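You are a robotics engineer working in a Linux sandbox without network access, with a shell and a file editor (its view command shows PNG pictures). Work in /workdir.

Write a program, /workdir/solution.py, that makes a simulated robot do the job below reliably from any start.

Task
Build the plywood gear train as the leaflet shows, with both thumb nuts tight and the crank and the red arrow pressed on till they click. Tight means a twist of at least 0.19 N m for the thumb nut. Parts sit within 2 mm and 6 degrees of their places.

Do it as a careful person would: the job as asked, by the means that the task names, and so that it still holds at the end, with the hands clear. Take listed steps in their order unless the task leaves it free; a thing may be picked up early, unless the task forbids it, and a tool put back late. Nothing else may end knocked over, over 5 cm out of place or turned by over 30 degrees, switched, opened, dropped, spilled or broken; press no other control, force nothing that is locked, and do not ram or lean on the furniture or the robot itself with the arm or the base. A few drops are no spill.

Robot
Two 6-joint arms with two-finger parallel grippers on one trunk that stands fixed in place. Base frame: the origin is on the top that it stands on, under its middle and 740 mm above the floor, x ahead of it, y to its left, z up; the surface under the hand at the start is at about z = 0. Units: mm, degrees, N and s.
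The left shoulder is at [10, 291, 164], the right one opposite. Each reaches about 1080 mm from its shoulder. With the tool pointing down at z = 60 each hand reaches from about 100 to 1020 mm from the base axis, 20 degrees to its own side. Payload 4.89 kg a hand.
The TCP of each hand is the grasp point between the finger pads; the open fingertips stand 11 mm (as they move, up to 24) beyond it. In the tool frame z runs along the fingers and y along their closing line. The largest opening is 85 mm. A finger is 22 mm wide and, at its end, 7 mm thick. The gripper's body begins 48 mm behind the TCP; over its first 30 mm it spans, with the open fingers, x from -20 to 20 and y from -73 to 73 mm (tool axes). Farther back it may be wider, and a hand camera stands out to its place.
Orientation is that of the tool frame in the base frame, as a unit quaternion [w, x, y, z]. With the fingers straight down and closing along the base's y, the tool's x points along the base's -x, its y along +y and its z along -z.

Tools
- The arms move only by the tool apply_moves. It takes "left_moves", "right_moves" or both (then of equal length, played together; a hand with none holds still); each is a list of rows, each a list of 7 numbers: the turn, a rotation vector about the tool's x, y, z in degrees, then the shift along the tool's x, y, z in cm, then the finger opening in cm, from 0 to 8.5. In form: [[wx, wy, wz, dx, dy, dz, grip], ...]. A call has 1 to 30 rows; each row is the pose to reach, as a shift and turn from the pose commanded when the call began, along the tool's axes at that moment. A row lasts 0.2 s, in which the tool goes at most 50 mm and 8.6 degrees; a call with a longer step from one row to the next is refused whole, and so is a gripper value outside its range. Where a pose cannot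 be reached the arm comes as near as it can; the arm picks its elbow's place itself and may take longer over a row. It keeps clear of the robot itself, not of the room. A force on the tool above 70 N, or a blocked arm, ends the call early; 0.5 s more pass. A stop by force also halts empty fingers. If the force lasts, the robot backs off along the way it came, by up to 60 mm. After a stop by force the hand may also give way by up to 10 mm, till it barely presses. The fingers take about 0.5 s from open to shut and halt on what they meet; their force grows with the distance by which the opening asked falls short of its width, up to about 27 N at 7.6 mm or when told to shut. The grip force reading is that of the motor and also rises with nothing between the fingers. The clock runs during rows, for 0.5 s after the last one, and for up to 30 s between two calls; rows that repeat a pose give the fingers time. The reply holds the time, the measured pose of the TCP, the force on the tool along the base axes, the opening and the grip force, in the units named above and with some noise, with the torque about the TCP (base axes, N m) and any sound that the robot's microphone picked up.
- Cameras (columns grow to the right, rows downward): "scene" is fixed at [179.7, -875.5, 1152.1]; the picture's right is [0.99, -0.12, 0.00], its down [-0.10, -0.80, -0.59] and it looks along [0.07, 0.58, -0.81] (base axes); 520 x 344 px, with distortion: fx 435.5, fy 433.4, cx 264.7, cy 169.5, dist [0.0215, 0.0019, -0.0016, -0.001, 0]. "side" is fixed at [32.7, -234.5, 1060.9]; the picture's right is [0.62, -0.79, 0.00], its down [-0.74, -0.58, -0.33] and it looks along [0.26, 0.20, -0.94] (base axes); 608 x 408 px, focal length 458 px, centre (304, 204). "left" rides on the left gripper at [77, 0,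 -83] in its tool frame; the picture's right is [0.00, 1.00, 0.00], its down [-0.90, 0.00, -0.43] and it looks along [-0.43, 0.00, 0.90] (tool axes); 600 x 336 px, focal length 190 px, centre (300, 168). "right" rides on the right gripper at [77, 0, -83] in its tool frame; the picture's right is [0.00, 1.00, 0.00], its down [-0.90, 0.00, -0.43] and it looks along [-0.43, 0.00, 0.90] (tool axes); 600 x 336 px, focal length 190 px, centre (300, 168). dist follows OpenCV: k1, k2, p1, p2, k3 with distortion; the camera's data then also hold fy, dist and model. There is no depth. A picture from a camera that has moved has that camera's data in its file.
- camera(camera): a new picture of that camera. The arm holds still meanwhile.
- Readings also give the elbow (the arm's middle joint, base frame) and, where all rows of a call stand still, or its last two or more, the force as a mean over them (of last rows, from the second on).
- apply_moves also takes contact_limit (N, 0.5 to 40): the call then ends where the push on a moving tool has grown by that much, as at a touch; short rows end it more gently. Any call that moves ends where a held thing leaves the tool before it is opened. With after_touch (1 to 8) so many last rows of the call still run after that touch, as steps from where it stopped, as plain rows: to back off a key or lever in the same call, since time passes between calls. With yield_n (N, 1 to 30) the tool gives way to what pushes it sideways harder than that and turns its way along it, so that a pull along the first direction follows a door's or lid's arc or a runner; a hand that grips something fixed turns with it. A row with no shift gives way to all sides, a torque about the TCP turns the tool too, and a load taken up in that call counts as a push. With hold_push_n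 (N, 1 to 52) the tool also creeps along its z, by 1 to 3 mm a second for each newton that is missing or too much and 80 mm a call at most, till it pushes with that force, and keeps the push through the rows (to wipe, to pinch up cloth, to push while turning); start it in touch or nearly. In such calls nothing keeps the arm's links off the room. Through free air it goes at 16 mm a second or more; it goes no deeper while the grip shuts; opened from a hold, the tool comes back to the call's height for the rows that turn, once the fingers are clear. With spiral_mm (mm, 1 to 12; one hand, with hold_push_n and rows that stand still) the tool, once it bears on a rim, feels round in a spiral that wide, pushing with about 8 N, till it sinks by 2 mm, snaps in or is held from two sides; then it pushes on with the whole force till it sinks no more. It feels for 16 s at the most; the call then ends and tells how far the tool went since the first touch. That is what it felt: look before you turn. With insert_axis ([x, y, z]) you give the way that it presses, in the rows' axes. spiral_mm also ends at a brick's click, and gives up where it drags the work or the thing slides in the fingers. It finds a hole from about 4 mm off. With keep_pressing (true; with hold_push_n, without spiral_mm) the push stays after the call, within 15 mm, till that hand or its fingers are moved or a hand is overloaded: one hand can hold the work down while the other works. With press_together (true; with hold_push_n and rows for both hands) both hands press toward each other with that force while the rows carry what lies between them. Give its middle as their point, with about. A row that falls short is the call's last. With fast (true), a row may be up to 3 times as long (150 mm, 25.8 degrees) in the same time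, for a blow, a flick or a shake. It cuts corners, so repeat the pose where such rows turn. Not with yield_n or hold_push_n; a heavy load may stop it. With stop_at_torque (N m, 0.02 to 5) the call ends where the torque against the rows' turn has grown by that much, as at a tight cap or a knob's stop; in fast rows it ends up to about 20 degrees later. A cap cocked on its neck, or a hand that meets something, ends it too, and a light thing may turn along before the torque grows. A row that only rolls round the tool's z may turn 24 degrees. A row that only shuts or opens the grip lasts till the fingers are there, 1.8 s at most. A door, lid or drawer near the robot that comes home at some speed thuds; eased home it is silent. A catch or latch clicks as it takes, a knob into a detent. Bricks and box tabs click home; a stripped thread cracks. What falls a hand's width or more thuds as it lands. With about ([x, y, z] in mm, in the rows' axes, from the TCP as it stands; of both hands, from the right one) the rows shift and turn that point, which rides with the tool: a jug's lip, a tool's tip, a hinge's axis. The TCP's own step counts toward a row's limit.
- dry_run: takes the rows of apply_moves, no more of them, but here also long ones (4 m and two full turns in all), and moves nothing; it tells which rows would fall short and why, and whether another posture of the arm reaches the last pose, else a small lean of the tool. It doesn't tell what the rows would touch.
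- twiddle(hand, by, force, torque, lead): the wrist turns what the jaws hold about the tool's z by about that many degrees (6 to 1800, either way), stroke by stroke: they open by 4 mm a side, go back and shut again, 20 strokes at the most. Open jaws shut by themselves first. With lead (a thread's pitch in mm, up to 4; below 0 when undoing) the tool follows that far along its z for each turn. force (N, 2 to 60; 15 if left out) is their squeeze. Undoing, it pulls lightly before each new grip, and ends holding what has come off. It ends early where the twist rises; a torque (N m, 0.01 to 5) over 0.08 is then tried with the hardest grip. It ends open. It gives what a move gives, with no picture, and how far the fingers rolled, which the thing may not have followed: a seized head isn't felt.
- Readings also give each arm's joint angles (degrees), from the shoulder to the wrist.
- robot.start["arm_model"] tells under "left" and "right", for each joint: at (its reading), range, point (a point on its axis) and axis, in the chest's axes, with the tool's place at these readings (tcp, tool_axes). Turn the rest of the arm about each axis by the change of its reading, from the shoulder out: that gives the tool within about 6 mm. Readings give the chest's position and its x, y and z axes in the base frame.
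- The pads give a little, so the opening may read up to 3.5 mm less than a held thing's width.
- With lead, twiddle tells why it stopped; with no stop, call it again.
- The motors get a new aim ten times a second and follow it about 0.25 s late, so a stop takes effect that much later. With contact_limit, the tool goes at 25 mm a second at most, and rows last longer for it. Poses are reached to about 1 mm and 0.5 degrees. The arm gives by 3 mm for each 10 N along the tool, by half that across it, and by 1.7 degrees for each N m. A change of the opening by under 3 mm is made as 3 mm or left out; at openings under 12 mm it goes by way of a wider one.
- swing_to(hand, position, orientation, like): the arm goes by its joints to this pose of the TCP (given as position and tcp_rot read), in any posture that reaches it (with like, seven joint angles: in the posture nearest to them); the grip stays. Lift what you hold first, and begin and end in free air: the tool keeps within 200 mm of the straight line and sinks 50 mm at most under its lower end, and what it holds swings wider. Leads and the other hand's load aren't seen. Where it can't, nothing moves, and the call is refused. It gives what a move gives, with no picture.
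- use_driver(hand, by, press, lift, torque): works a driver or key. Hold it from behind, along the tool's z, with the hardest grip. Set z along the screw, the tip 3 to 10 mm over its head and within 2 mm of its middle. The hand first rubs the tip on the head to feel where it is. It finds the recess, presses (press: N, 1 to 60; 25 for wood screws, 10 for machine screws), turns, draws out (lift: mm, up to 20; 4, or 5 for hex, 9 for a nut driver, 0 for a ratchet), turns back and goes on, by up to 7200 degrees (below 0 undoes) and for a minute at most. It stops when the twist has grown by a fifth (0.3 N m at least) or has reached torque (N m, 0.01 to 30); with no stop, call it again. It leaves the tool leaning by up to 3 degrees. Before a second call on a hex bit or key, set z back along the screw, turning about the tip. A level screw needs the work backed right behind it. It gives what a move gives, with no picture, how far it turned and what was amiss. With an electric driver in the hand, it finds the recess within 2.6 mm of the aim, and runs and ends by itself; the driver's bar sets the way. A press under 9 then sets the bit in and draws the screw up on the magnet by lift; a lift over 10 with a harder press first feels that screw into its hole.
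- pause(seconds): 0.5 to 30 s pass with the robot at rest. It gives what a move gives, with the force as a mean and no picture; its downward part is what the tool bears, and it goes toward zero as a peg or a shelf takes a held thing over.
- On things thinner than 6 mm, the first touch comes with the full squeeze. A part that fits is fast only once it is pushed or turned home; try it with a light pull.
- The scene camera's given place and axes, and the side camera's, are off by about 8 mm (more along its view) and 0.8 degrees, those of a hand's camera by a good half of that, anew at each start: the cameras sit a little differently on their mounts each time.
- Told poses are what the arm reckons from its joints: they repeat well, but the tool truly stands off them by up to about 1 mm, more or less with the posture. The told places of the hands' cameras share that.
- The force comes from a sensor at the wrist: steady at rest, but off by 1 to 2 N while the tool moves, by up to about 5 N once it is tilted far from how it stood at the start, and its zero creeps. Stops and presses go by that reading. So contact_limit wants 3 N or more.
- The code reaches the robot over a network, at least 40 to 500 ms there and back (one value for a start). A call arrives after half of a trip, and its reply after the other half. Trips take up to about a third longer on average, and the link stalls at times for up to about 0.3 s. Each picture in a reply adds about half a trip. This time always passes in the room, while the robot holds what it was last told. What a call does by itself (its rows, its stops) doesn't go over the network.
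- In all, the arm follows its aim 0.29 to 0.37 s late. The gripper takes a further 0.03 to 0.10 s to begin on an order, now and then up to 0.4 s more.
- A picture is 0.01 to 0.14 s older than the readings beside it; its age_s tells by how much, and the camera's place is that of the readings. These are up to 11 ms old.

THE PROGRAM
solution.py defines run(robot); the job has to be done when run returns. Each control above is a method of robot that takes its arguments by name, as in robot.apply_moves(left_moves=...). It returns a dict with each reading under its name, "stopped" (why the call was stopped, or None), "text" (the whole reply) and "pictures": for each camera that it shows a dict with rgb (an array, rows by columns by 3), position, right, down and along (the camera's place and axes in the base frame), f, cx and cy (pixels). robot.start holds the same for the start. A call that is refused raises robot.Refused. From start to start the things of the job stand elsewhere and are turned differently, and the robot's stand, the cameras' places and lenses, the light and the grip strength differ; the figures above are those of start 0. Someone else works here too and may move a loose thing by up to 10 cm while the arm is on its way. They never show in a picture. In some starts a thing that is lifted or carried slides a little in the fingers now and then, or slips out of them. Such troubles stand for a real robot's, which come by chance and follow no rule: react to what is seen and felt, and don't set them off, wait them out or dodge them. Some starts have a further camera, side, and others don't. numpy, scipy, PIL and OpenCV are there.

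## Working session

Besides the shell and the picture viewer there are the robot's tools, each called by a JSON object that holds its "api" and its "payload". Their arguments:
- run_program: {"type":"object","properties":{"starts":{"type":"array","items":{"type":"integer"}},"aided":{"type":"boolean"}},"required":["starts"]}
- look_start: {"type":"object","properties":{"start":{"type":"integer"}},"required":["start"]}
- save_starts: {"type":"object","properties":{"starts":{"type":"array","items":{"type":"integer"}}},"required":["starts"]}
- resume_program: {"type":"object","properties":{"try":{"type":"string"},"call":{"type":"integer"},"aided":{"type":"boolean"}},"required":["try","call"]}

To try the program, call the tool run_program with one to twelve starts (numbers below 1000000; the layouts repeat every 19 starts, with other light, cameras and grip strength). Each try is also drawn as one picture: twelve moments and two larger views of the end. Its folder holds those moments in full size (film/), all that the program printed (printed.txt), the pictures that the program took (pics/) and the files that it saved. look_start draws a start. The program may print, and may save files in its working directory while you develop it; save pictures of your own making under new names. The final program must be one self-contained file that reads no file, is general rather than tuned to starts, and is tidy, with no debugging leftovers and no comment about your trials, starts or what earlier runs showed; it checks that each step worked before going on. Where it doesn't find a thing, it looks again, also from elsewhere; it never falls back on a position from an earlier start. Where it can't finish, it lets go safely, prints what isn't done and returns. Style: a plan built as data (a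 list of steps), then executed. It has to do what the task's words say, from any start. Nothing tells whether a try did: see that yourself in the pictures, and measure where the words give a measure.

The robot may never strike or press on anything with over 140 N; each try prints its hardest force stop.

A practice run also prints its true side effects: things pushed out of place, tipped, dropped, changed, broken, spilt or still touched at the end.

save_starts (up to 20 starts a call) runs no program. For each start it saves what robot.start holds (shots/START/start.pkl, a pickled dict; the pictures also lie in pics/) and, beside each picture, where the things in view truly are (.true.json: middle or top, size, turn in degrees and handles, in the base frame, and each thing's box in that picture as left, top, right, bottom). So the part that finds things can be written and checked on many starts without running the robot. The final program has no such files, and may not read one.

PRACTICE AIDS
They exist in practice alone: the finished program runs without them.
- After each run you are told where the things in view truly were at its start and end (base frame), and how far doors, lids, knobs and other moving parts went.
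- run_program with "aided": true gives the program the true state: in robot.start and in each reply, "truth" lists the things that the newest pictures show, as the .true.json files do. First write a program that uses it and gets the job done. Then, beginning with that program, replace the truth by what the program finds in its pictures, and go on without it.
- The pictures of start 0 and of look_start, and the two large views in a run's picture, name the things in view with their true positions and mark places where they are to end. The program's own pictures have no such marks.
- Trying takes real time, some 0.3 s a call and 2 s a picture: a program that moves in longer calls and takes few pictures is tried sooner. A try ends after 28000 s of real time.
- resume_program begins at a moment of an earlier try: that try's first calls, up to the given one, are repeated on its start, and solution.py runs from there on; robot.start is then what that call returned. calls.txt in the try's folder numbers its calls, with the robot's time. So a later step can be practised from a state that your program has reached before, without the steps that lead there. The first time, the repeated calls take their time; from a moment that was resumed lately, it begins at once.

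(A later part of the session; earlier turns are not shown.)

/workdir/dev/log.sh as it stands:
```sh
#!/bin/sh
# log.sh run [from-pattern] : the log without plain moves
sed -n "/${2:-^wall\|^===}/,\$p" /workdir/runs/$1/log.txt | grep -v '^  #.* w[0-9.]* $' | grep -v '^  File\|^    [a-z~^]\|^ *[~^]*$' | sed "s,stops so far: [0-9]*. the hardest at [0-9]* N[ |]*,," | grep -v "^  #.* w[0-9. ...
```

{"api": "run_program", "payload": {"starts": [258,259,260,261,262,263,264,265,266,267,268,269], "aided": true}}

```text
start 258: the program ran to its end; ended at 1257 s after 533 calls; force stops 0; side effects: none; picture: runs/038_start258/film.png
truly, at the start (base frame, mm): gear train base middle [268.0, 55.0, 37.0], turned -168.0 degrees; drive pinion middle [413.0, 375.0, 34.0], turned 12.0 degrees; double gear middle [319.0, 384.0, 24.0], turned -79.0 degrees; double gear middle [315.0, 521.0, 17.0], turned -118.0 degrees; output gear middle [388.0, 303.0, 33.0], turned 87.0 degrees; short spacer middle [326.0, 192.0, 5.0], turned -10.0 degrees; tall spacer middle [229.0, 400.0, 25.0], turned -92.0 degrees; pillar sleeve middle [364.0, -77.0, 18.0], turned -53.0 degrees; pillar sleeve middle [295.0, -269.0, 34.0], turned -170.0 degrees; bridge plate middle [332.0, -255.0, 28.0], turned -90.0 degrees; thumb nut middle [396.0, -307.0, 6.0], turned 40.0 degrees; thumb nut middle [410.0, -208.0, 6.0], turned 75.0 degrees; crank middle [246.0, -231.0, 27.0], turned -160.0 degrees; arrow middle [153.0, -221.0, 6.0], turned -151.0 degrees; gear train leaflet middle [523.0, 86.0, 133.0], turned -90.0 degrees; gear parts board middle [274.0, 376.0, 8.0], turned -92.0 degrees
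truly, at the end (base frame, mm): gear train base middle [268.0, 51.0, 37.0], turned -168.0 degrees; drive pinion middle [331.0, 65.0, 56.0], turned -168.0 degrees; double gear middle [289.0, 56.0, 30.0], turned -168.0 degrees; double gear middle [248.0, 47.0, 39.0], turned -168.0 degrees; output gear middle [206.0, 38.0, 65.0], turned 11.0 degrees; pillar sleeve middle [378.0, 75.0, 38.0], turned -25.0 degrees; pillar sleeve middle [159.0, 28.0, 38.0], turned 33.0 degrees; bridge plate middle [269.0, 51.0, 59.0], turned -168.0 degrees; thumb nut middle [159.0, 28.0, 68.0], turned -120.0 degrees; thumb nut middle [378.0, 75.0, 68.0], turned -47.0 degrees; crank middle [328.0, 77.0, 91.0], turned -168.0 degrees; arrow middle [203.0, 48.0, 86.0], turned -168.0 degrees; gear parts board middle [274.0, 376.0, 8.0], turned -92.0 degrees; bridge parts board middle [270.0, -255.0, 13.0], turned -90.0 degrees
['step 12 '] [] ['The gear train is built.', 'END clock 1256.6 cpu 58 MB 343']

start 259: the program ran to its end; ended at 1474 s after 589 calls; force stops 0; side effects: none; picture: runs/038_start259/film.png
truly, at the start (base frame, mm): gear train base middle [321.0, -31.0, 37.0], turned -154.0 degrees; drive pinion middle [382.0, 398.0, 34.0], turned -96.0 degrees; double gear middle [354.0, 194.0, 24.0], turned -6.0 degrees; double gear middle [232.0, 387.0, 17.0], turned -113.0 degrees; output gear middle [258.0, 170.0, 41.0], turned -78.0 degrees; short spacer middle [404.0, 270.0, 5.0], turned 23.0 degrees; tall spacer middle [298.0, 275.0, 25.0], turned 8.0 degrees; pillar sleeve middle [431.0, -357.0, 18.0], turned 148.0 degrees; pillar sleeve middle [334.0, -377.0, 34.0], turned 76.0 degrees; bridge plate middle [374.0, -380.0, 28.0], turned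 -92.0 degrees; thumb nut middle [211.0, -426.0, 12.0], turned 62.0 degrees; thumb nut middle [220.0, -185.0, 6.0], turned -50.0 degrees; crank middle [277.0, -365.0, 27.0], turned 18.0 degrees; arrow middle [440.0, -204.0, 6.0], turned 118.0 degrees; gear train leaflet middle [602.0, -36.0, 133.0], turned -85.0 degrees; gear parts board middle [302.0, 247.0, 8.0], turned -85.0 degrees
truly, at the end (base frame, mm): gear train base middle [320.0, -32.0, 37.0], turned -153.0 degrees; drive pinion middle [377.0, -3.0, 56.0], turned -154.0 degrees; double gear middle [339.0, -23.0, 30.0], turned -152.0 degrees; double gear middle [301.0, -42.0, 39.0], turned 27.0 degrees; output gear middle [263.0, -61.0, 65.0], turned 25.0 degrees; pillar sleeve middle [420.0, 18.0, 38.0], turned 153.0 degrees; pillar sleeve middle [220.0, -82.0, 38.0], turned 110.0 degrees; bridge plate middle [320.0, -32.0, 59.0], turned 27.0 degrees; thumb nut middle [220.0, -83.0, 68.0], turned -110.0 degrees; thumb nut middle [420.0, 18.0, 68.0], turned -7.0 degrees; crank middle [372.0, 7.0, 91.0], turned -154.0 degrees; arrow middle [258.0, -51.0, 86.0], turned -154.0 degrees; bridge parts board middle [312.0, -378.0, 13.0], turned -92.0 degrees; gear parts board middle [302.0, 247.0, 8.0], turned -85.0 degrees
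['step 12 '] ['#401 the right hand did not arrive'] ['The gear train is built.', 'END clock 1473.6 cpu 85 MB 347']

start 260: the program ran to its end; ended at 1483 s after 559 calls; force stops 0; side effects: none; picture: runs/038_start260/film.png
truly, at the start (base frame, mm): gear train base middle [320.0, 95.0, 37.0], turned -90.0 degrees; drive pinion middle [438.0, 544.0, 34.0], turned -117.0 degrees; double gear middle [364.0, 400.0, 24.0], turned -77.0 degrees; double gear middle [351.0, 558.0, 8.0], turned 98.0 degrees; output gear middle [210.0, 215.0, 25.0], turned -138.0 degrees; short spacer middle [397.0, 297.0, 21.0], turned 27.0 degrees; tall spacer middle [275.0, 387.0, 25.0], turned -87.0 degrees; pillar sleeve middle [250.0, -189.0, 34.0], turned 131.0 degrees; pillar sleeve middle [309.0, -146.0, 34.0], turned -86.0 degrees; bridge plate middle [372.0, -194.0, 28.0], turned -86.0 degrees; thumb nut middle [283.0, -390.0, 6.0], turned -24.0 degrees; thumb nut middle [184.0, -160.0, 6.0], turned -156.0 degrees; crank middle [282.0, -235.0, 27.0], turned -56.0 degrees; arrow middle [414.0, -10.0, 6.0], turned -80.0 degrees; gear train leaflet middle [581.0, 140.0, 133.0], turned -89.0 degrees; gear parts board middle [320.0, 390.0, 8.0], turned -90.0 degrees
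truly, at the end (base frame, mm): gear train base middle [317.0, 95.0, 37.0], turned -90.0 degrees; drive pinion middle [317.0, 159.0, 56.0], turned -89.0 degrees; double gear middle [317.0, 116.0, 30.0], turned 92.0 degrees; double gear middle [318.0, 74.0, 39.0], turned 91.0 degrees; output gear middle [318.0, 31.0, 65.0], turned 88.0 degrees; short spacer middle [317.0, 74.0, 27.0], turned -113.0 degrees; tall spacer middle [318.0, 31.0, 31.0], turned -55.0 degrees; pillar sleeve middle [318.0, -17.0, 38.0], turned -114.0 degrees; pillar sleeve middle [317.0, 207.0, 38.0], turned 156.0 degrees; bridge plate middle [317.0, 95.0, 59.0], turned 90.0 degrees; thumb nut middle [318.0, -17.0, 68.0], turned 44.0 degrees; thumb nut middle [317.0, 207.0, 68.0], turned 92.0 degrees; crank middle [305.0, 159.0, 91.0], turned -89.0 degrees; arrow middle [307.0, 31.0, 86.0], turned -90.0 degrees; gear parts board middle [320.0, 390.0, 8.0], turned -90.0 degrees; bridge parts board middle [310.0, -198.0, 13.0], turned -86.0 degrees
['step 12 '] [] ['The gear train is built.', 'END clock 1482.4 cpu 68 MB 353']

start 261: the program ran to its end; ended at 1391 s after 614 calls; force stops 0; side effects: none; picture: runs/038_start261/film.png
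truly, at the start (base frame, mm): gear train base middle [281.0, -86.0, 37.0], turned -7.0 degrees; drive pinion middle [478.0, 236.0, 34.0], turned 170.0 degrees; double gear middle [308.0, 198.0, 24.0], turned 85.0 degrees; double gear middle [186.0, 55.0, 8.0], turned 53.0 degrees; output gear middle [153.0, 323.0, 25.0], turned 159.0 degrees; short spacer middle [222.0, 242.0, 21.0], turned 112.0 degrees; tall spacer middle [272.0, 286.0, 25.0], turned -161.0 degrees; pillar sleeve middle [448.0, -435.0, 18.0], turned -55.0 degrees; pillar sleeve middle [325.0, -316.0, 34.0], turned 6.0 degrees; bridge plate middle [368.0, -323.0, 28.0], turned -92.0 degrees; thumb nut middle [445.0, -267.0, 6.0], turned -138.0 degrees; thumb nut middle [190.0, -242.0, 6.0], turned 148.0 degrees; crank middle [274.0, -355.0, 27.0], turned -62.0 degrees; arrow middle [243.0, -441.0, 22.0], turned 103.0 degrees; gear train leaflet middle [601.0, -94.0, 133.0], turned -91.0 degrees; bridge parts board middle [306.0, -320.0, 13.0], turned -92.0 degrees
truly, at the end (base frame, mm): gear train base middle [280.0, -92.0, 37.0], turned -6.0 degrees; drive pinion middle [216.0, -85.0, 56.0], turned -7.0 degrees; double gear middle [301.0, -94.0, 39.0], turned 174.0 degrees; double gear middle [259.0, -90.0, 30.0], turned -4.0 degrees; output gear middle [343.0, -99.0, 65.0], turned 172.0 degrees; short spacer middle [301.0, -94.0, 27.0], turned 154.0 degrees; tall spacer middle [343.0, -99.0, 31.0], turned 112.0 degrees; pillar sleeve middle [391.0, -104.0, 38.0], turned -76.0 degrees; pillar sleeve middle [169.0, -80.0, 38.0], turned -72.0 degrees; bridge plate middle [280.0, -92.0, 59.0], turned -6.0 degrees; thumb nut middle [391.0, -104.0, 68.0], turned -65.0 degrees; thumb nut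 middle [169.0, -80.0, 68.0], turned -96.0 degrees; crank middle [215.0, -97.0, 91.0], turned -7.0 degrees; arrow middle [342.0, -110.0, 86.0], turned -7.0 degrees; gear parts board middle [308.0, 259.0, 8.0], turned -73.0 degrees; bridge parts board middle [306.0, -320.0, 13.0], turned -92.0 degrees
['step 12 '] [] ['The gear train is built.', 'END clock 1391.3 cpu 83 MB 351']

start 262: the program ran to its end; ended at 1428 s after 595 calls; force stops 0; side effects: none; picture: runs/038_start262/film.png
truly, at the start (base frame, mm): gear train base middle [311.0, 139.0, 37.0], turned -97.0 degrees; drive pinion middle [155.0, 544.0, 11.0], turned -88.0 degrees; double gear middle [364.0, 450.0, 24.0], turned -77.0 degrees; double gear middle [180.0, 290.0, 8.0], turned 85.0 degrees; output gear middle [305.0, 349.0, 41.0], turned 33.0 degrees; short spacer middle [357.0, 583.0, 5.0], turned -24.0 degrees; tall spacer middle [297.0, 467.0, 25.0], turned -124.0 degrees; pillar sleeve middle [452.0, -228.0, 18.0], turned -74.0 degrees; pillar sleeve middle [318.0, -108.0, 34.0], turned -92.0 degrees; bridge plate middle [377.0, -162.0, 28.0], turned -92.0 degrees; thumb nut middle [318.0, -67.0, 22.0], turned 167.0 degrees; thumb nut middle [215.0, -165.0, 11.0], turned 112.0 degrees; crank middle [318.0, -204.0, 27.0], turned -58.0 degrees; arrow middle [432.0, -100.0, 6.0], turned 46.0 degrees; gear train leaflet middle [603.0, 127.0, 133.0], turned -94.0 degrees; gear parts board middle [320.0, 440.0, 8.0], turned -90.0 degrees
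truly, at the end (base frame, mm): gear train base middle [308.0, 139.0, 37.0], turned -96.0 degrees; drive pinion middle [315.0, 203.0, 56.0], turned -94.0 degrees; double gear middle [306.0, 118.0, 39.0], turned -96.0 degrees; double gear middle [311.0, 160.0, 30.0], turned 84.0 degrees; output gear middle [301.0, 76.0, 65.0], turned -97.0 degrees; short spacer middle [306.0, 118.0, 27.0], turned 152.0 degrees; tall spacer middle [301.0, 76.0, 31.0], turned -32.0 degrees; pillar sleeve middle [296.0, 28.0, 38.0], turned -71.0 degrees; pillar sleeve middle [320.0, 251.0, 38.0], turned 163.0 degrees; bridge plate middle [308.0, 139.0, 59.0], turned 84.0 degrees; thumb nut middle [320.0, 251.0, 68.0], turned -50.0 degrees; thumb nut middle [296.0, 28.0, 68.0], turned -111.0 degrees; crank middle [303.0, 204.0, 91.0], turned -94.0 degrees; arrow middle [291.0, 77.0, 86.0], turned -96.0 degrees; gear parts board middle [320.0, 440.0, 8.0], turned -90.0 degrees; bridge parts board middle [315.0, -160.0, 13.0], turned -92.0 degrees
['step 12 '] [] ['The gear train is built.', 'END clock 1428.3 cpu 63 MB 340']

start 263: the program ran to its end; ended at 1214 s after 519 calls; force stops 0; side effects: none; picture: runs/038_start263/film.png
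truly, at the start (base frame, mm): gear train base middle [324.0, 63.0, 37.0], turned -2.0 degrees; drive pinion middle [250.0, 165.0, 34.0], turned -178.0 degrees; double gear middle [346.0, 356.0, 24.0], turned -81.0 degrees; double gear middle [179.0, 364.0, 8.0], turned 55.0 degrees; output gear middle [380.0, 245.0, 41.0], turned -161.0 degrees; short spacer middle [465.0, 427.0, 5.0], turned -157.0 degrees; tall spacer middle [274.0, 365.0, 25.0], turned 180.0 degrees; pillar sleeve middle [370.0, -50.0, 18.0], turned 12.0 degrees; pillar sleeve middle [315.0, -241.0, 34.0], turned -59.0 degrees; bridge plate middle [361.0, -268.0, 28.0], turned -90.0 degrees; thumb nut middle [172.0, -120.0, 6.0], turned 4.0 degrees; thumb nut middle [431.0, -238.0, 6.0], turned 5.0 degrees; crank middle [296.0, -280.0, 27.0], turned -83.0 degrees; arrow middle [307.0, -143.0, 22.0], turned -156.0 degrees; gear train leaflet middle [611.0, 97.0, 133.0], turned -90.0 degrees; bridge parts board middle [299.0, -269.0, 13.0], turned -90.0 degrees
truly, at the end (base frame, mm): gear train base middle [323.0, 60.0, 37.0], turned -2.0 degrees; drive pinion middle [259.0, 62.0, 56.0], turned 178.0 degrees; double gear middle [302.0, 61.0, 30.0], turned 179.0 degrees; double gear middle [344.0, 59.0, 39.0], turned 0.0 degrees; output gear middle [387.0, 58.0, 65.0], turned 176.0 degrees; short spacer middle [344.0, 59.0, 27.0], turned 38.0 degrees; tall spacer middle [387.0, 58.0, 31.0], turned 54.0 degrees; pillar sleeve middle [211.0, 63.0, 38.0], turned 146.0 degrees; pillar sleeve middle [435.0, 56.0, 38.0], turned 63.0 degrees; bridge plate middle [323.0, 60.0, 59.0], turned 178.0 degrees; thumb nut middle [211.0, 63.0, 68.0], turned 3.0 degrees; thumb nut middle [435.0, 57.0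, 68.0], turned 46.0 degrees; crank middle [259.0, 50.0, 91.0], turned -2.0 degrees; arrow middle [386.0, 47.0, 86.0], turned -2.0 degrees; gear parts board middle [301.0, 349.0, 8.0], turned -94.0 degrees; bridge parts board middle [299.0, -269.0, 13.0], turned -90.0 degrees
['step 12 '] [] ['The gear train is built.', 'END clock 1213.6 cpu 60 MB 348']

start 264: the program ran to its end; ended at 1531 s after 593 calls; force stops 0; side effects: none; picture: runs/038_start264/film.png
truly, at the start (base frame, mm): gear train base middle [322.0, -9.0, 37.0], turned -99.0 degrees; drive pinion middle [465.0, 244.0, 34.0], turned 26.0 degrees; double gear middle [364.0, 300.0, 24.0], turned -77.0 degrees; double gear middle [201.0, 301.0, 15.0], turned -75.0 degrees; output gear middle [407.0, 176.0, 41.0], turned 2.0 degrees; short spacer middle [242.0, 458.0, 5.0], turned 131.0 degrees; tall spacer middle [274.0, 312.0, 25.0], turned -90.0 degrees; pillar sleeve middle [421.0, -155.0, 18.0], turned -84.0 degrees; pillar sleeve middle [324.0, -284.0, 34.0], turned -147.0 degrees; bridge plate middle [408.0, -311.0, 28.0], turned -82.0 degrees; thumb nut middle [339.0, -430.0, 22.0], turned 1.0 degrees; thumb nut middle [230.0, -343.0, 6.0], turned -37.0 degrees; crank middle [322.0, -360.0, 27.0], turned -52.0 degrees; arrow middle [193.0, -392.0, 6.0], turned 27.0 degrees; gear train leaflet middle [595.0, -20.0, 133.0], turned -96.0 degrees; bridge parts board middle [347.0, -320.0, 13.0], turned -82.0 degrees
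truly, at the end (base frame, mm): gear train base middle [319.0, -9.0, 37.0], turned -99.0 degrees; drive pinion middle [330.0, 54.0, 56.0], turned 81.0 degrees; double gear middle [323.0, 12.0, 30.0], turned 82.0 degrees; double gear middle [316.0, -30.0, 39.0], turned -98.0 degrees; output gear middle [309.0, -72.0, 65.0], turned -101.0 degrees; pillar sleeve middle [337.0, 101.0, 38.0], turned 101.0 degrees; pillar sleeve middle [301.0, -120.0, 38.0], turned 58.0 degrees; bridge plate middle [320.0, -9.0, 59.0], turned 81.0 degrees; thumb nut middle [301.0, -120.0, 68.0], turned 91.0 degrees; thumb nut middle [337.0, 102.0, 68.0], turned 138.0 degrees; crank middle [318.0, 56.0, 91.0], turned -99.0 degrees; arrow middle [298.0, -70.0, 86.0], turned -99.0 degrees; gear parts board middle [320.0, 290.0, 8.0], turned -90.0 degrees; bridge parts board middle [347.0, -320.0, 13.0], turned -82.0 degrees
['step 12 '] [] ['The gear train is built.', 'END clock 1531.1 cpu 70 MB 349']

start 265: the program ran to its end; ended at 1451 s after 640 calls; force stops 0; side effects: none; picture: runs/038_start265/film.png
truly, at the start (base frame, mm): gear train base middle [287.0, -57.0, 37.0], turned 67.0 degrees; drive pinion middle [461.0, 188.0, 34.0], turned -166.0 degrees; double gear middle [364.0, 250.0, 24.0], turned -77.0 degrees; double gear middle [235.0, 144.0, 24.0], turned 111.0 degrees; output gear middle [368.0, 160.0, 41.0], turned -90.0 degrees; short spacer middle [433.0, 107.0, 5.0], turned -31.0 degrees; tall spacer middle [273.0, 292.0, 25.0], turned 105.0 degrees; pillar sleeve middle [467.0, -356.0, 18.0], turned -105.0 degrees; pillar sleeve middle [336.0, -303.0, 34.0], turned -87.0 degrees; bridge plate middle [398.0, -352.0, 28.0], turned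 -87.0 degrees; thumb nut middle [183.0, -270.0, 6.0], turned -165.0 degrees; thumb nut middle [208.0, -391.0, 6.0], turned -168.0 degrees; crank middle [331.0, -354.0, 27.0], turned 104.0 degrees; arrow middle [289.0, -553.0, 6.0], turned -15.0 degrees; gear train leaflet middle [614.0, -39.0, 133.0], turned -90.0 degrees; gear parts board middle [320.0, 240.0, 8.0], turned -90.0 degrees
truly, at the end (base frame, mm): gear train base middle [285.0, -59.0, 37.0], turned 67.0 degrees; drive pinion middle [259.0, -117.0, 56.0], turned -111.0 degrees; double gear middle [293.0, -39.0, 39.0], turned -108.0 degrees; double gear middle [276.0, -78.0, 30.0], turned 62.0 degrees; output gear middle [310.0, 0.0, 65.0], turned 66.0 degrees; short spacer middle [293.0, -39.0, 27.0], turned -112.0 degrees; tall spacer middle [310.0, 0.0, 31.0], turned 133.0 degrees; pillar sleeve middle [329.0, 45.0, 38.0], turned 132.0 degrees; pillar sleeve middle [240.0, -161.0, 38.0], turned 134.0 degrees; bridge plate middle [285.0, -59.0, 59.0], turned -113.0 degrees; thumb nut middle [240.0, -161.0, 68.0], turned 39.0 degrees; thumb nut middle [329.0, 44.0, 68.0], turned -135.0 degrees; crank middle [271.0, -121.0, 91.0], turned 69.0 degrees; arrow middle [320.0, -4.0, 86.0], turned 66.0 degrees; gear parts board middle [320.0, 240.0, 8.0], turned -90.0 degrees; bridge parts board middle [336.0, -355.0, 13.0], turned -87.0 degrees
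['step 12 '] ['#388 the thumb nut is no longer where it was'] ['The gear train is built.', 'END clock 1451.2 cpu 118 MB 351']

start 266: the program ran to its end; ended at 1423 s after 579 calls; force stops 0; side effects: none; picture: runs/038_start266/film.png
truly, at the start (base frame, mm): gear train base middle [287.0, -39.0, 37.0], turned 170.0 degrees; drive pinion middle [475.0, 195.0, 34.0], turned 13.0 degrees; double gear middle [360.0, 255.0, 24.0], turned -25.0 degrees; double gear middle [391.0, 140.0, 24.0], turned 80.0 degrees; output gear middle [177.0, 340.0, 25.0], turned -135.0 degrees; short spacer middle [320.0, 415.0, 5.0], turned 49.0 degrees; tall spacer middle [295.0, 263.0, 25.0], turned -92.0 degrees; pillar sleeve middle [192.0, -252.0, 18.0], turned -161.0 degrees; pillar sleeve middle [319.0, -353.0, 34.0], turned 39.0 degrees; bridge plate middle [409.0, -360.0, 28.0], turned -83.0 degrees; thumb nut middle [204.0, -346.0, 6.0], turned -175.0 degrees; thumb nut middle [240.0, -482.0, 6.0], turned 131.0 degrees; crank middle [325.0, -403.0, 27.0], turned 46.0 degrees; arrow middle [248.0, -205.0, 6.0], turned 107.0 degrees; gear train leaflet middle [576.0, -71.0, 133.0], turned -88.0 degrees; bridge parts board middle [347.0, -367.0, 13.0], turned -83.0 degrees
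truly, at the end (base frame, mm): gear train base middle [285.0, -42.0, 37.0], turned 170.0 degrees; drive pinion middle [348.0, -53.0, 56.0], turned 170.0 degrees; double gear middle [264.0, -39.0, 39.0], turned -9.0 degrees; double gear middle [306.0, -46.0, 30.0], turned -10.0 degrees; output gear middle [222.0, -32.0, 65.0], turned -11.0 degrees; short spacer middle [264.0, -39.0, 27.0], turned 14.0 degrees; tall spacer middle [222.0, -31.0, 31.0], turned 169.0 degrees; pillar sleeve middle [395.0, -61.0, 38.0], turned 12.0 degrees; pillar sleeve middle [175.0, -23.0, 38.0], turned -33.0 degrees; bridge plate middle [285.0, -42.0, 59.0], turned -10.0 degrees; thumb nut middle [395.0, -61.0, 68.0], turned -23.0 degrees; thumb nut middle [175.0, -23.0, 68.0], turned -143.0 degrees; crank middle [350.0, -41.0, 91.0], turned 170.0 degrees; arrow middle [224.0, -21.0, 86.0], turned 170.0 degrees; bridge parts board middle [347.0, -367.0, 13.0], turned -83.0 degrees; gear parts board middle [340.0, 239.0, 8.0], turned -92.0 degrees
['step 12 '] [] ['The gear train is built.', 'END clock 1423.3 cpu 73 MB 347']

start 267: the program ran to its end; ended at 1259 s after 547 calls; force stops 0; side effects: none; picture: runs/038_start267/film.png
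truly, at the start (base frame, mm): gear train base middle [308.0, 37.0, 37.0], turned -87.0 degrees; drive pinion middle [472.0, 361.0, 34.0], turned 169.0 degrees; double gear middle [362.0, 341.0, 24.0], turned -78.0 degrees; double gear middle [208.0, 252.0, 17.0], turned 71.0 degrees; output gear middle [422.0, 196.0, 34.0], turned 43.0 degrees; short spacer middle [229.0, 519.0, 5.0], turned -45.0 degrees; tall spacer middle [273.0, 355.0, 25.0], turned -91.0 degrees; pillar sleeve middle [205.0, 125.0, 18.0], turned -34.0 degrees; pillar sleeve middle [313.0, -234.0, 34.0], turned -85.0 degrees; bridge plate middle [382.0, -255.0, 28.0], turned -90.0 degrees; thumb nut middle [221.0, -47.0, 6.0], turned -7.0 degrees; thumb nut middle [441.0, -108.0, 6.0], turned 115.0 degrees; crank middle [290.0, -291.0, 27.0], turned -60.0 degrees; arrow middle [274.0, -430.0, 6.0], turned 12.0 degrees; gear train leaflet middle [604.0, 49.0, 133.0], turned -90.0 degrees; bridge parts board middle [320.0, -255.0, 13.0], turned -90.0 degrees
truly, at the end (base frame, mm): gear train base middle [307.0, 36.0, 37.0], turned -88.0 degrees; drive pinion middle [304.0, 100.0, 56.0], turned 92.0 degrees; double gear middle [307.0, 15.0, 39.0], turned -87.0 degrees; double gear middle [306.0, 58.0, 30.0], turned 92.0 degrees; output gear middle [309.0, -28.0, 65.0], turned 91.0 degrees; tall spacer middle [309.0, -28.0, 31.0], turned 175.0 degrees; pillar sleeve middle [302.0, 148.0, 38.0], turned 161.0 degrees; pillar sleeve middle [311.0, -76.0, 38.0], turned 160.0 degrees; bridge plate middle [307.0, 36.0, 59.0], turned 92.0 degrees; thumb nut middle [302.0, 148.0, 68.0], turned -10.0 degrees; thumb nut middle [311.0, -76.0, 68.0], turned 17.0 degrees; crank middle [292.0, 100.0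, 91.0], turned -88.0 degrees; arrow middle [298.0, -28.0, 86.0], turned -88.0 degrees; gear parts board middle [318.0, 332.0, 8.0], turned -91.0 degrees; bridge parts board middle [320.0, -255.0, 13.0], turned -90.0 degrees
['step 12 '] ['#87 the short spacer slipped out of the fingers'] ['The gear train is built.', 'END clock 1259.1 cpu 61 MB 349']

start 268: the program ran to its end; ended at 1305 s after 532 calls; force stops 0; side effects: none; picture: runs/038_start268/film.png
truly, at the start (base frame, mm): gear train base middle [231.0, 34.0, 37.0], turned 176.0 degrees; drive pinion middle [145.0, 263.0, 34.0], turned 88.0 degrees; double gear middle [315.0, 345.0, 24.0], turned -78.0 degrees; double gear middle [400.0, 311.0, 8.0], turned 18.0 degrees; output gear middle [327.0, 530.0, 25.0], turned -24.0 degrees; short spacer middle [164.0, 494.0, 5.0], turned 60.0 degrees; tall spacer middle [252.0, 367.0, 25.0], turned -138.0 degrees; pillar sleeve middle [137.0, -79.0, 18.0], turned -24.0 degrees; pillar sleeve middle [295.0, -237.0, 34.0], turned -167.0 degrees; bridge plate middle [346.0, -247.0, 28.0], turned -87.0 degrees; thumb nut middle [357.0, -76.0, 6.0], turned 39.0 degrees; thumb nut middle [232.0, -101.0, 6.0], turned -169.0 degrees; crank middle [240.0, -210.0, 27.0], turned -133.0 degrees; arrow middle [224.0, -408.0, 6.0], turned -89.0 degrees; gear train leaflet middle [563.0, 1.0, 133.0], turned -91.0 degrees; gear parts board middle [271.0, 336.0, 8.0], turned -91.0 degrees
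truly, at the end (base frame, mm): gear train base middle [230.0, 31.0, 37.0], turned 176.0 degrees; drive pinion middle [294.0, 27.0, 56.0], turned 173.0 degrees; double gear middle [209.0, 33.0, 39.0], turned -3.0 degrees; double gear middle [252.0, 30.0, 30.0], turned -1.0 degrees; output gear middle [166.0, 36.0, 65.0], turned -7.0 degrees; tall spacer middle [167.0, 36.0, 31.0], turned -120.0 degrees; pillar sleeve middle [342.0, 23.0, 38.0], turned -101.0 degrees; pillar sleeve middle [119.0, 39.0, 38.0], turned 151.0 degrees; bridge plate middle [230.0, 31.0, 59.0], turned 176.0 degrees; thumb nut middle [342.0, 23.0, 68.0], turned -132.0 degrees; thumb nut middle [118.0, 40.0, 68.0], turned -97.0 degrees; crank middle [295.0, 39.0, 91.0], turned 174.0 degrees; arrow middle [167.0, 47.0, 86.0], turned 175.0 degrees; gear parts board middle [271.0, 336.0, 8.0], turned -91.0 degrees; bridge parts board middle [284.0, -250.0, 13.0], turned -87.0 degrees
['step 12 '] [] ['The gear train is built.', 'END clock 1305.2 cpu 55 MB 345']

start 269: the program ran to its end; ended at 1420 s after 581 calls; force stops 0; side effects: none; picture: runs/038_start269/film.png
truly, at the start (base frame, mm): gear train base middle [312.0, 42.0, 37.0], turned -91.0 degrees; drive pinion middle [297.0, 432.0, 50.0], turned -77.0 degrees; double gear middle [365.0, 359.0, 24.0], turned -76.0 degrees; double gear middle [167.0, 161.0, 8.0], turned -113.0 degrees; output gear middle [216.0, 302.0, 36.0], turned 1.0 degrees; short spacer middle [303.0, 506.0, 5.0], turned 34.0 degrees; tall spacer middle [275.0, 369.0, 25.0], turned -89.0 degrees; pillar sleeve middle [441.0, -333.0, 18.0], turned 20.0 degrees; pillar sleeve middle [336.0, -243.0, 34.0], turned -123.0 degrees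; bridge plate middle [382.0, -255.0, 28.0], turned -90.0 degrees; thumb nut middle [197.0, -157.0, 6.0], turned -62.0 degrees; thumb nut middle [187.0, -312.0, 6.0], turned 51.0 degrees; crank middle [284.0, -241.0, 27.0], turned 147.0 degrees; arrow middle [207.0, -64.0, 6.0], turned -120.0 degrees; gear train leaflet middle [594.0, 25.0, 133.0], turned -89.0 degrees; gear parts board middle [321.0, 348.0, 8.0], turned -89.0 degrees
truly, at the end (base frame, mm): gear train base middle [310.0, 41.0, 37.0], turned -91.0 degrees; drive pinion middle [312.0, 105.0, 56.0], turned -92.0 degrees; double gear middle [310.0, 20.0, 39.0], turned 91.0 degrees; double gear middle [311.0, 63.0, 30.0], turned -90.0 degrees; output gear middle [309.0, -23.0, 65.0], turned -91.0 degrees; short spacer middle [309.0, 20.0, 27.0], turned 44.0 degrees; tall spacer middle [309.0, -23.0, 31.0], turned 154.0 degrees; pillar sleeve middle [307.0, -71.0, 38.0], turned 19.0 degrees; pillar sleeve middle [313.0, 153.0, 38.0], turned 19.0 degrees; bridge plate middle [310.0, 41.0, 59.0], turned -91.0 degrees; thumb nut middle [313.0, 153.0, 68.0], turned -167.0 degrees; thumb nut middle [307.0, -71.0, 68.0], turned -40.0 degrees; crank middle [300.0, 105.0, 91.0], turned -91.0 degrees; arrow middle [298.0, -23.0, 86.0], turned -91.0 degrees; gear parts board middle [321.0, 348.0, 8.0], turned -89.0 degrees; bridge parts board middle [320.0, -255.0, 13.0], turned -90.0 degrees
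['step 12 '] ['#363 the thumb nut slipped out of the fingers'] ['The gear train is built.', 'END clock 1419.8 cpu 77 MB 350']
```

```bash
cd /workdir; export OMP_NUM_THREADS=1 OPENBLAS_NUM_THREADS=1; (nice python dev/cands.py > /tmp/cands.log 2>&1 &) ; sh dev/log.sh 038_start259 '^=== step 9' 300 | grep -v 'felt\|base sup\|sups' | head -40; echo; sh dev/log.sh 038_start265 '^=== step 9' 300 | grep -v 'felt\|base sup\|sups' | head -24;  grep 'found thumb' runs/038_start259/log.txt
```

```text
=== step 9 the thumb nut tight on the first post call 334 clock 688.8
 spot 337 0.79 thumb nut c[ 220.47 -185.34    6.  ] yaw -5.4 tilt 0.0 ~err[ 0.5 -0.3 -0. ] yaw -50 tilt 0
 round 4 thumb nut c[ 220.14 -185.21    6.  ] yaw -3.9 tilt 0.0 ~err[ 0.1 -0.2  0. ] yaw -50 tilt 0
 move right direct lean 0/0 worth 2.00 width 25 open 38 daring 0 goal [420.9   18.12  62.  ] tilt 0
  #352 dry_run every row is in reach
 load 358 sup 0.52 d [-0.  -0.1 -0. ] [-0.  -0.4  0. ] thumb nut c[420.77  18.38 114.54] yaw 56.1 tilt 0.4 ~err[0.8 0.4 0.5] yaw 10 tilt 0
 load 361 sup 0.54 d [-0.1  0.  -0.1] [ 0.  -0.4 -0.1] thumb nut c[421.26  18.44  87.3 ] yaw 56.6 tilt 0.4 ~err[0.3 0.4 0.3] yaw 10 tilt 0
 onpin 365 5.9 thumb nut c[420.85  18.42  73.86] yaw 56.6 tilt 0.1 ~err[-0.1 -0.6 -0.1] yaw 10 tilt 0
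 onpin 370 6.3 thumb nut c[421.03  18.77  74.32] yaw 56.5 tilt 0.1 ~err[ 0.  -0.2  0.3] yaw 10 tilt 0
  #372 818s twiddle r0 hand=right by=1440.0 torque=0.27 lead=1.0 p[421.   18.5  91.8] F[ 1.4  0.1 -0.2] T[-0.01  0.16 -0.02] w38.4 fingers rolled: 1070.0 | strokes: 7
  #373 880s twiddle r0 hand=right by=1107.83 torque=0.27 lead=1.0 p[421.2  18.6  88.5] F[2.  0.2 0.1] T[-0.03  0.27 -0.04] w38.4 fingers rolled: 900.0 | strokes: 6
  #374 914s twiddle r0 hand=right by=360.0 torque=0.27 lead=0.05 p[421.3  18.5  88. ] F[ 2.   0.3 -0.2] T[-0.05  0.27 -0.01] w38.4 fingers rolled: 201.0 | strokes: 4 | stopped: the twist at the wrist rose to the torque asked for
 onpin 376 0.2 thumb nut c[421.28  18.58  68.22] yaw 56.3 tilt 0.1 ~err[ 0.3 -0.4  0.2] yaw -7 tilt 0
 done None local [0.11 0.16 0.22] spin -0.0 thumb nut c[421.28  18.58  68.22] yaw 56.3 tilt 0.1 ~err[ 0.3 -0.4  0.2] yaw -7 tilt 0
=== step 10 the thumb nut tight on the second post call 377 clock 917.0
 spot 380 0.42 thumb nut c[ 210.49 -425.94   12.36] yaw -83.0 tilt 62.1 ~err[-0.5  0.1  0.4] yaw 62 tilt 62
 spot 389 0.42 thumb nut c[ 210.64 -425.97   12.6 ] yaw -84.1 tilt 62.1 ~err[-0.4  0.   0.6] yaw 62 tilt 62
 round 4 thumb nut c[ 210.62 -426.03   13.69] yaw -84.9 tilt 62.4 ~err[-0.4 -0.   1.7] yaw 62 tilt 62
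 move right interim lean 34/60 worth 0.53 width 25 open 38 daring 0 goal [ 347.   -165.      4.13] tilt 30
  #394 dry_run every row is in reach
 load 400 sup 0.48 d [-0.3 -0.1  0. ] [-0.  -0.1 -0.5] thumb nut c[ 350.25 -166.06  100.55] yaw 90.1 tilt 30.2 ~err[ 0.2 -0.1  0.6] yaw -153 tilt 30
  #401 969s  r30 contact=4 p[ 335.8 -165.6   60.3] F[ 1.7 -3.   0.4] T[0.2  0.15 0.42] w25.5 right hand out of reach, approached as far as the arm can: row 20 (row 20: the arm would meet the robot's body; short by 5.0 mm and 0.0 degrees)
TROUBLE #401 the right hand did not arrive
the thumb nut tight on the second post: the right hand did not arrive
 load 405 sup 0.4 d [ 0.1 -0.1  0. ] [-0.   0.1 -0.2] thumb nut c[ 208.95 -425.62  101.83] yaw -84.4 tilt 62.5 ~err[-0.1 -0.6  0.8] yaw 61 tilt 63
  #406 985s  r30 contact=4 p[ 213.  -417.8   33.6] F[2.9 0.  0.5] T[-0.05  0.34 -0.13] w25.5 stopped in row 30 (right hand): TOUCH
 spot 411 0.47 thumb nut c[ 210.31 -424.95   13.04] yaw -84.9 tilt 59.3 ~err[-0.7  0.   1. ] yaw 58 tilt 58
 spot 420 0.44 thumb nut c[ 210.53 -425.05   12.78] yaw -85.1 tilt 58.7 ~err[-0.5 -0.   0.8] yaw 58 tilt 58
 round 4 thumb nut c[ 210.53 -425.05   11.88] yaw -85.3 tilt 58.5 ~err[-0.5 -0.  -0.1] yaw 58 tilt 58
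 move right interim lean 37/60 worth 0.10 width 25 open 38 daring 0 goal [ 352.6  -166.5     4.13] tilt 30
  #425 dry_run every row is in reach
 load 431 sup 0.47 d [-0.1 -0.1 -0. ] [-0.  -0.6 -0.8] thumb nut c[ 349.84 -165.49   99.69] yaw -119.9 tilt 30.5 ~err[-0.2 -0.5  0.7] yaw -4 tilt 30
  #432 1040s  r30 contact=4 p[ 361.9 -171.5   28.2] F[ 3.7  0.1 -0.6] T[0.08 0.33 0.22] w25.5 stopped in row 30 (right hand): TOUCH
 spot 437 0.80 thumb nut c[ 354.75 -166.9     6.  ] yaw 17.5 tilt 0.0 ~err[-0.3  0.1 -0. ] yaw -8 tilt 0
 round 4 thumb nut c[ 354.88 -166.81    6.  ] yaw 20.9 tilt 0.0 ~err[-0.1  0.2  0. ] yaw -8 tilt 0
 move right direct lean 0/0 worth 2.00 width 25 open 38 daring 0 goal [220.75 -80.54  62.  ] tilt 0
  #451 dry_run every row is in reach
 load 458 sup 0.57 d [-0.2  0.  -0. ] [ 0.  -0.7 -0. ] thumb nut c[220.21 -81.46 114.66] yaw -63.7 tilt 0.9 ~err[ 0.2 -0.5 -0.3] yaw -94 tilt 0
 load 461 sup 0.54 d [-0.  0. -0.] [ 0.  -0.5  0. ] thumb nut c[220.57 -81.3   87.08] yaw -63.7 tilt 0.3 ~err[-0.4 -0.3  0.1] yaw -94 tilt 1
  #462 1096s  r5 contact=8.0 p[219.9 -81.4  94.2] F[ 2.1 -0.1  1. ] T[-0.06  0.34  0.01] w26.1 stopped in row 5 (right hand): TOUCH

=== step 9 the thumb nut tight on the first post call 301 clock 537.0
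 spot 304 0.63 thumb nut c[ 183.22 -269.96    6.  ] yaw 130.1 tilt 0.0 ~err[0.2 0.  0. ] yaw -165 tilt 0
 round 4 thumb nut c[ 183.14 -270.13    6.  ] yaw 132.3 tilt 0.0 ~err[ 0.1 -0.1  0. ] yaw -165 tilt 0
 move right direct lean 20/20 worth 1.39 width 25 open 38 daring 0 goal [ 242.89 -161.54   62.  ] tilt 0
  #318 dry_run every row is in reach
 load 324 sup 0.4 d [ 0.1 -0.2 -0. ] [-0.  -0.3  0.8] thumb nut c[ 242.16 -161.99  114.05] yaw -8.8 tilt 0.8 ~err[0.2 0.  0. ] yaw 51 tilt 0
 load 327 sup 0.33 d [-0.1 -0.1 -0. ] [-0.  -0.1  0.7] thumb nut c[ 242.72 -161.91   87.39] yaw -8.4 tilt 0.4 ~err[-0.3  0.1  0.4] yaw 52 tilt 0
  #328 578s  r6 contact=8.0 p[ 242.8 -159.8   95.7] F[ 1.  -0.2  0.2] T[0.   0.13 0.07] w25.3 stopped in row 6 (right hand): TOUCH
 onpin 331 5.5 thumb nut c[ 242.25 -161.84   73.46] yaw -8.1 tilt 0.1 ~err[ 0.2 -0.8 -0.5] yaw 53 tilt 0
 onpin 336 5.6 thumb nut c[ 242.17 -161.34   73.64] yaw -7.9 tilt 0.1 ~err[ 0.2 -0.3 -0.4] yaw 53 tilt 0
  #338 654s twiddle r0 hand=right by=1440.0 torque=0.27 lead=1.0 p[ 241.8 -161.1   92. ] F[-0.2 -0.1 -0.1] T[ 0.02 -0.05 -0.02] w38.5 fingers rolled: 1090.0 | strokes: 7
  #339 716s twiddle r0 hand=right by=1179.91 torque=0.27 lead=1.0 p[ 241.7 -161.1   88.5] F[ 0.4  0.4 -0.3] T[-0.06  0.04 -0.01] w38.5 fingers rolled: 900.0 | strokes: 6
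  #340 754s twiddle r0 hand=right by=360.0 torque=0.27 lead=0.05 p[ 241.3 -161.6   87.2] F[0.6 0.2 0. ] T[-0.01  0.06 -0.01] w38.7 fingers rolled: 360.0 | strokes: 5
  #341 766s twiddle r0 hand=right by=360.0 torque=0.27 lead=0.05 p[ 240.5 -161.5   87.6] F[-0.1  0.   0.1] T[ 0.   -0.04 -0.03] w38.5 fingers rolled: 0.0 | strokes: 2 | stopped: the twist at the wrist rose to the torque asked for
 onpin 343 0.2 thumb nut c[ 240.24 -161.41   68.23] yaw -8.4 tilt 0.2 ~err[ 0.2 -0.4  0.2] yaw 39 tilt 0
 done None local [-0.15 -0.05  0.23] spin 0.1 thumb nut c[ 240.24 -161.41   68.23] yaw -8.4 tilt 0.2 ~err[ 0.2 -0.4  0.2] yaw 39 tilt 0
=== step 10 the thumb nut tight on the second post call 344 clock 769.2
 spot 347 0.79 thumb nut c[ 207.82 -391.09    6.  ] yaw -118.4 tilt 0.0 ~err[-0.2 -0.1 -0. ] yaw -168 tilt 0
 round 4 thumb nut c[ 208.17 -391.08    6.  ] yaw -118.1 tilt 180.0 ~err[ 0.2 -0.1 -0. ] yaw -168 tilt 0
 move right interim lean 50/40 worth 0.07 width 25 open 38 daring 0 goal [ 320.   -249.     31.62] tilt 90
  #361 dry_run every row is in reach
 load 367 sup 0.46 d [-0.1 -0.2  1.7] [ 0.1  1.5 -0.1] thumb nut c[ 320.06 -256.09  119.67] yaw 91.7 tilt 91.7 ~err[ 0.1 -1.1 -1.3] yaw 0 tilt 90
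 spot 373 0.37 thumb nut c[ 254.95 -352.53   29.98] yaw 177.6 tilt 110.6 ~err[-67.1 -98.5   1. ] yaw 0 tilt 90
 spot 376 0.34 thumb nut c[ 391.57 -308.34   28.27] yaw -32.0 tilt 60.1 ~err[ 69.6 -54.3  -0.7] yaw 0 tilt 90
 found thumb nut c[ 220.01 -184.91    6.  ] yaw -5.0 tilt 0.0 ~err[ 0.   0.1 -0. ] yaw -50 tilt 0
 found thumb nut c[ 210.34 -426.07   12.36] yaw -80.8 tilt 61.8 ~err[-0.7 -0.1  0.4] yaw 62 tilt 62
```

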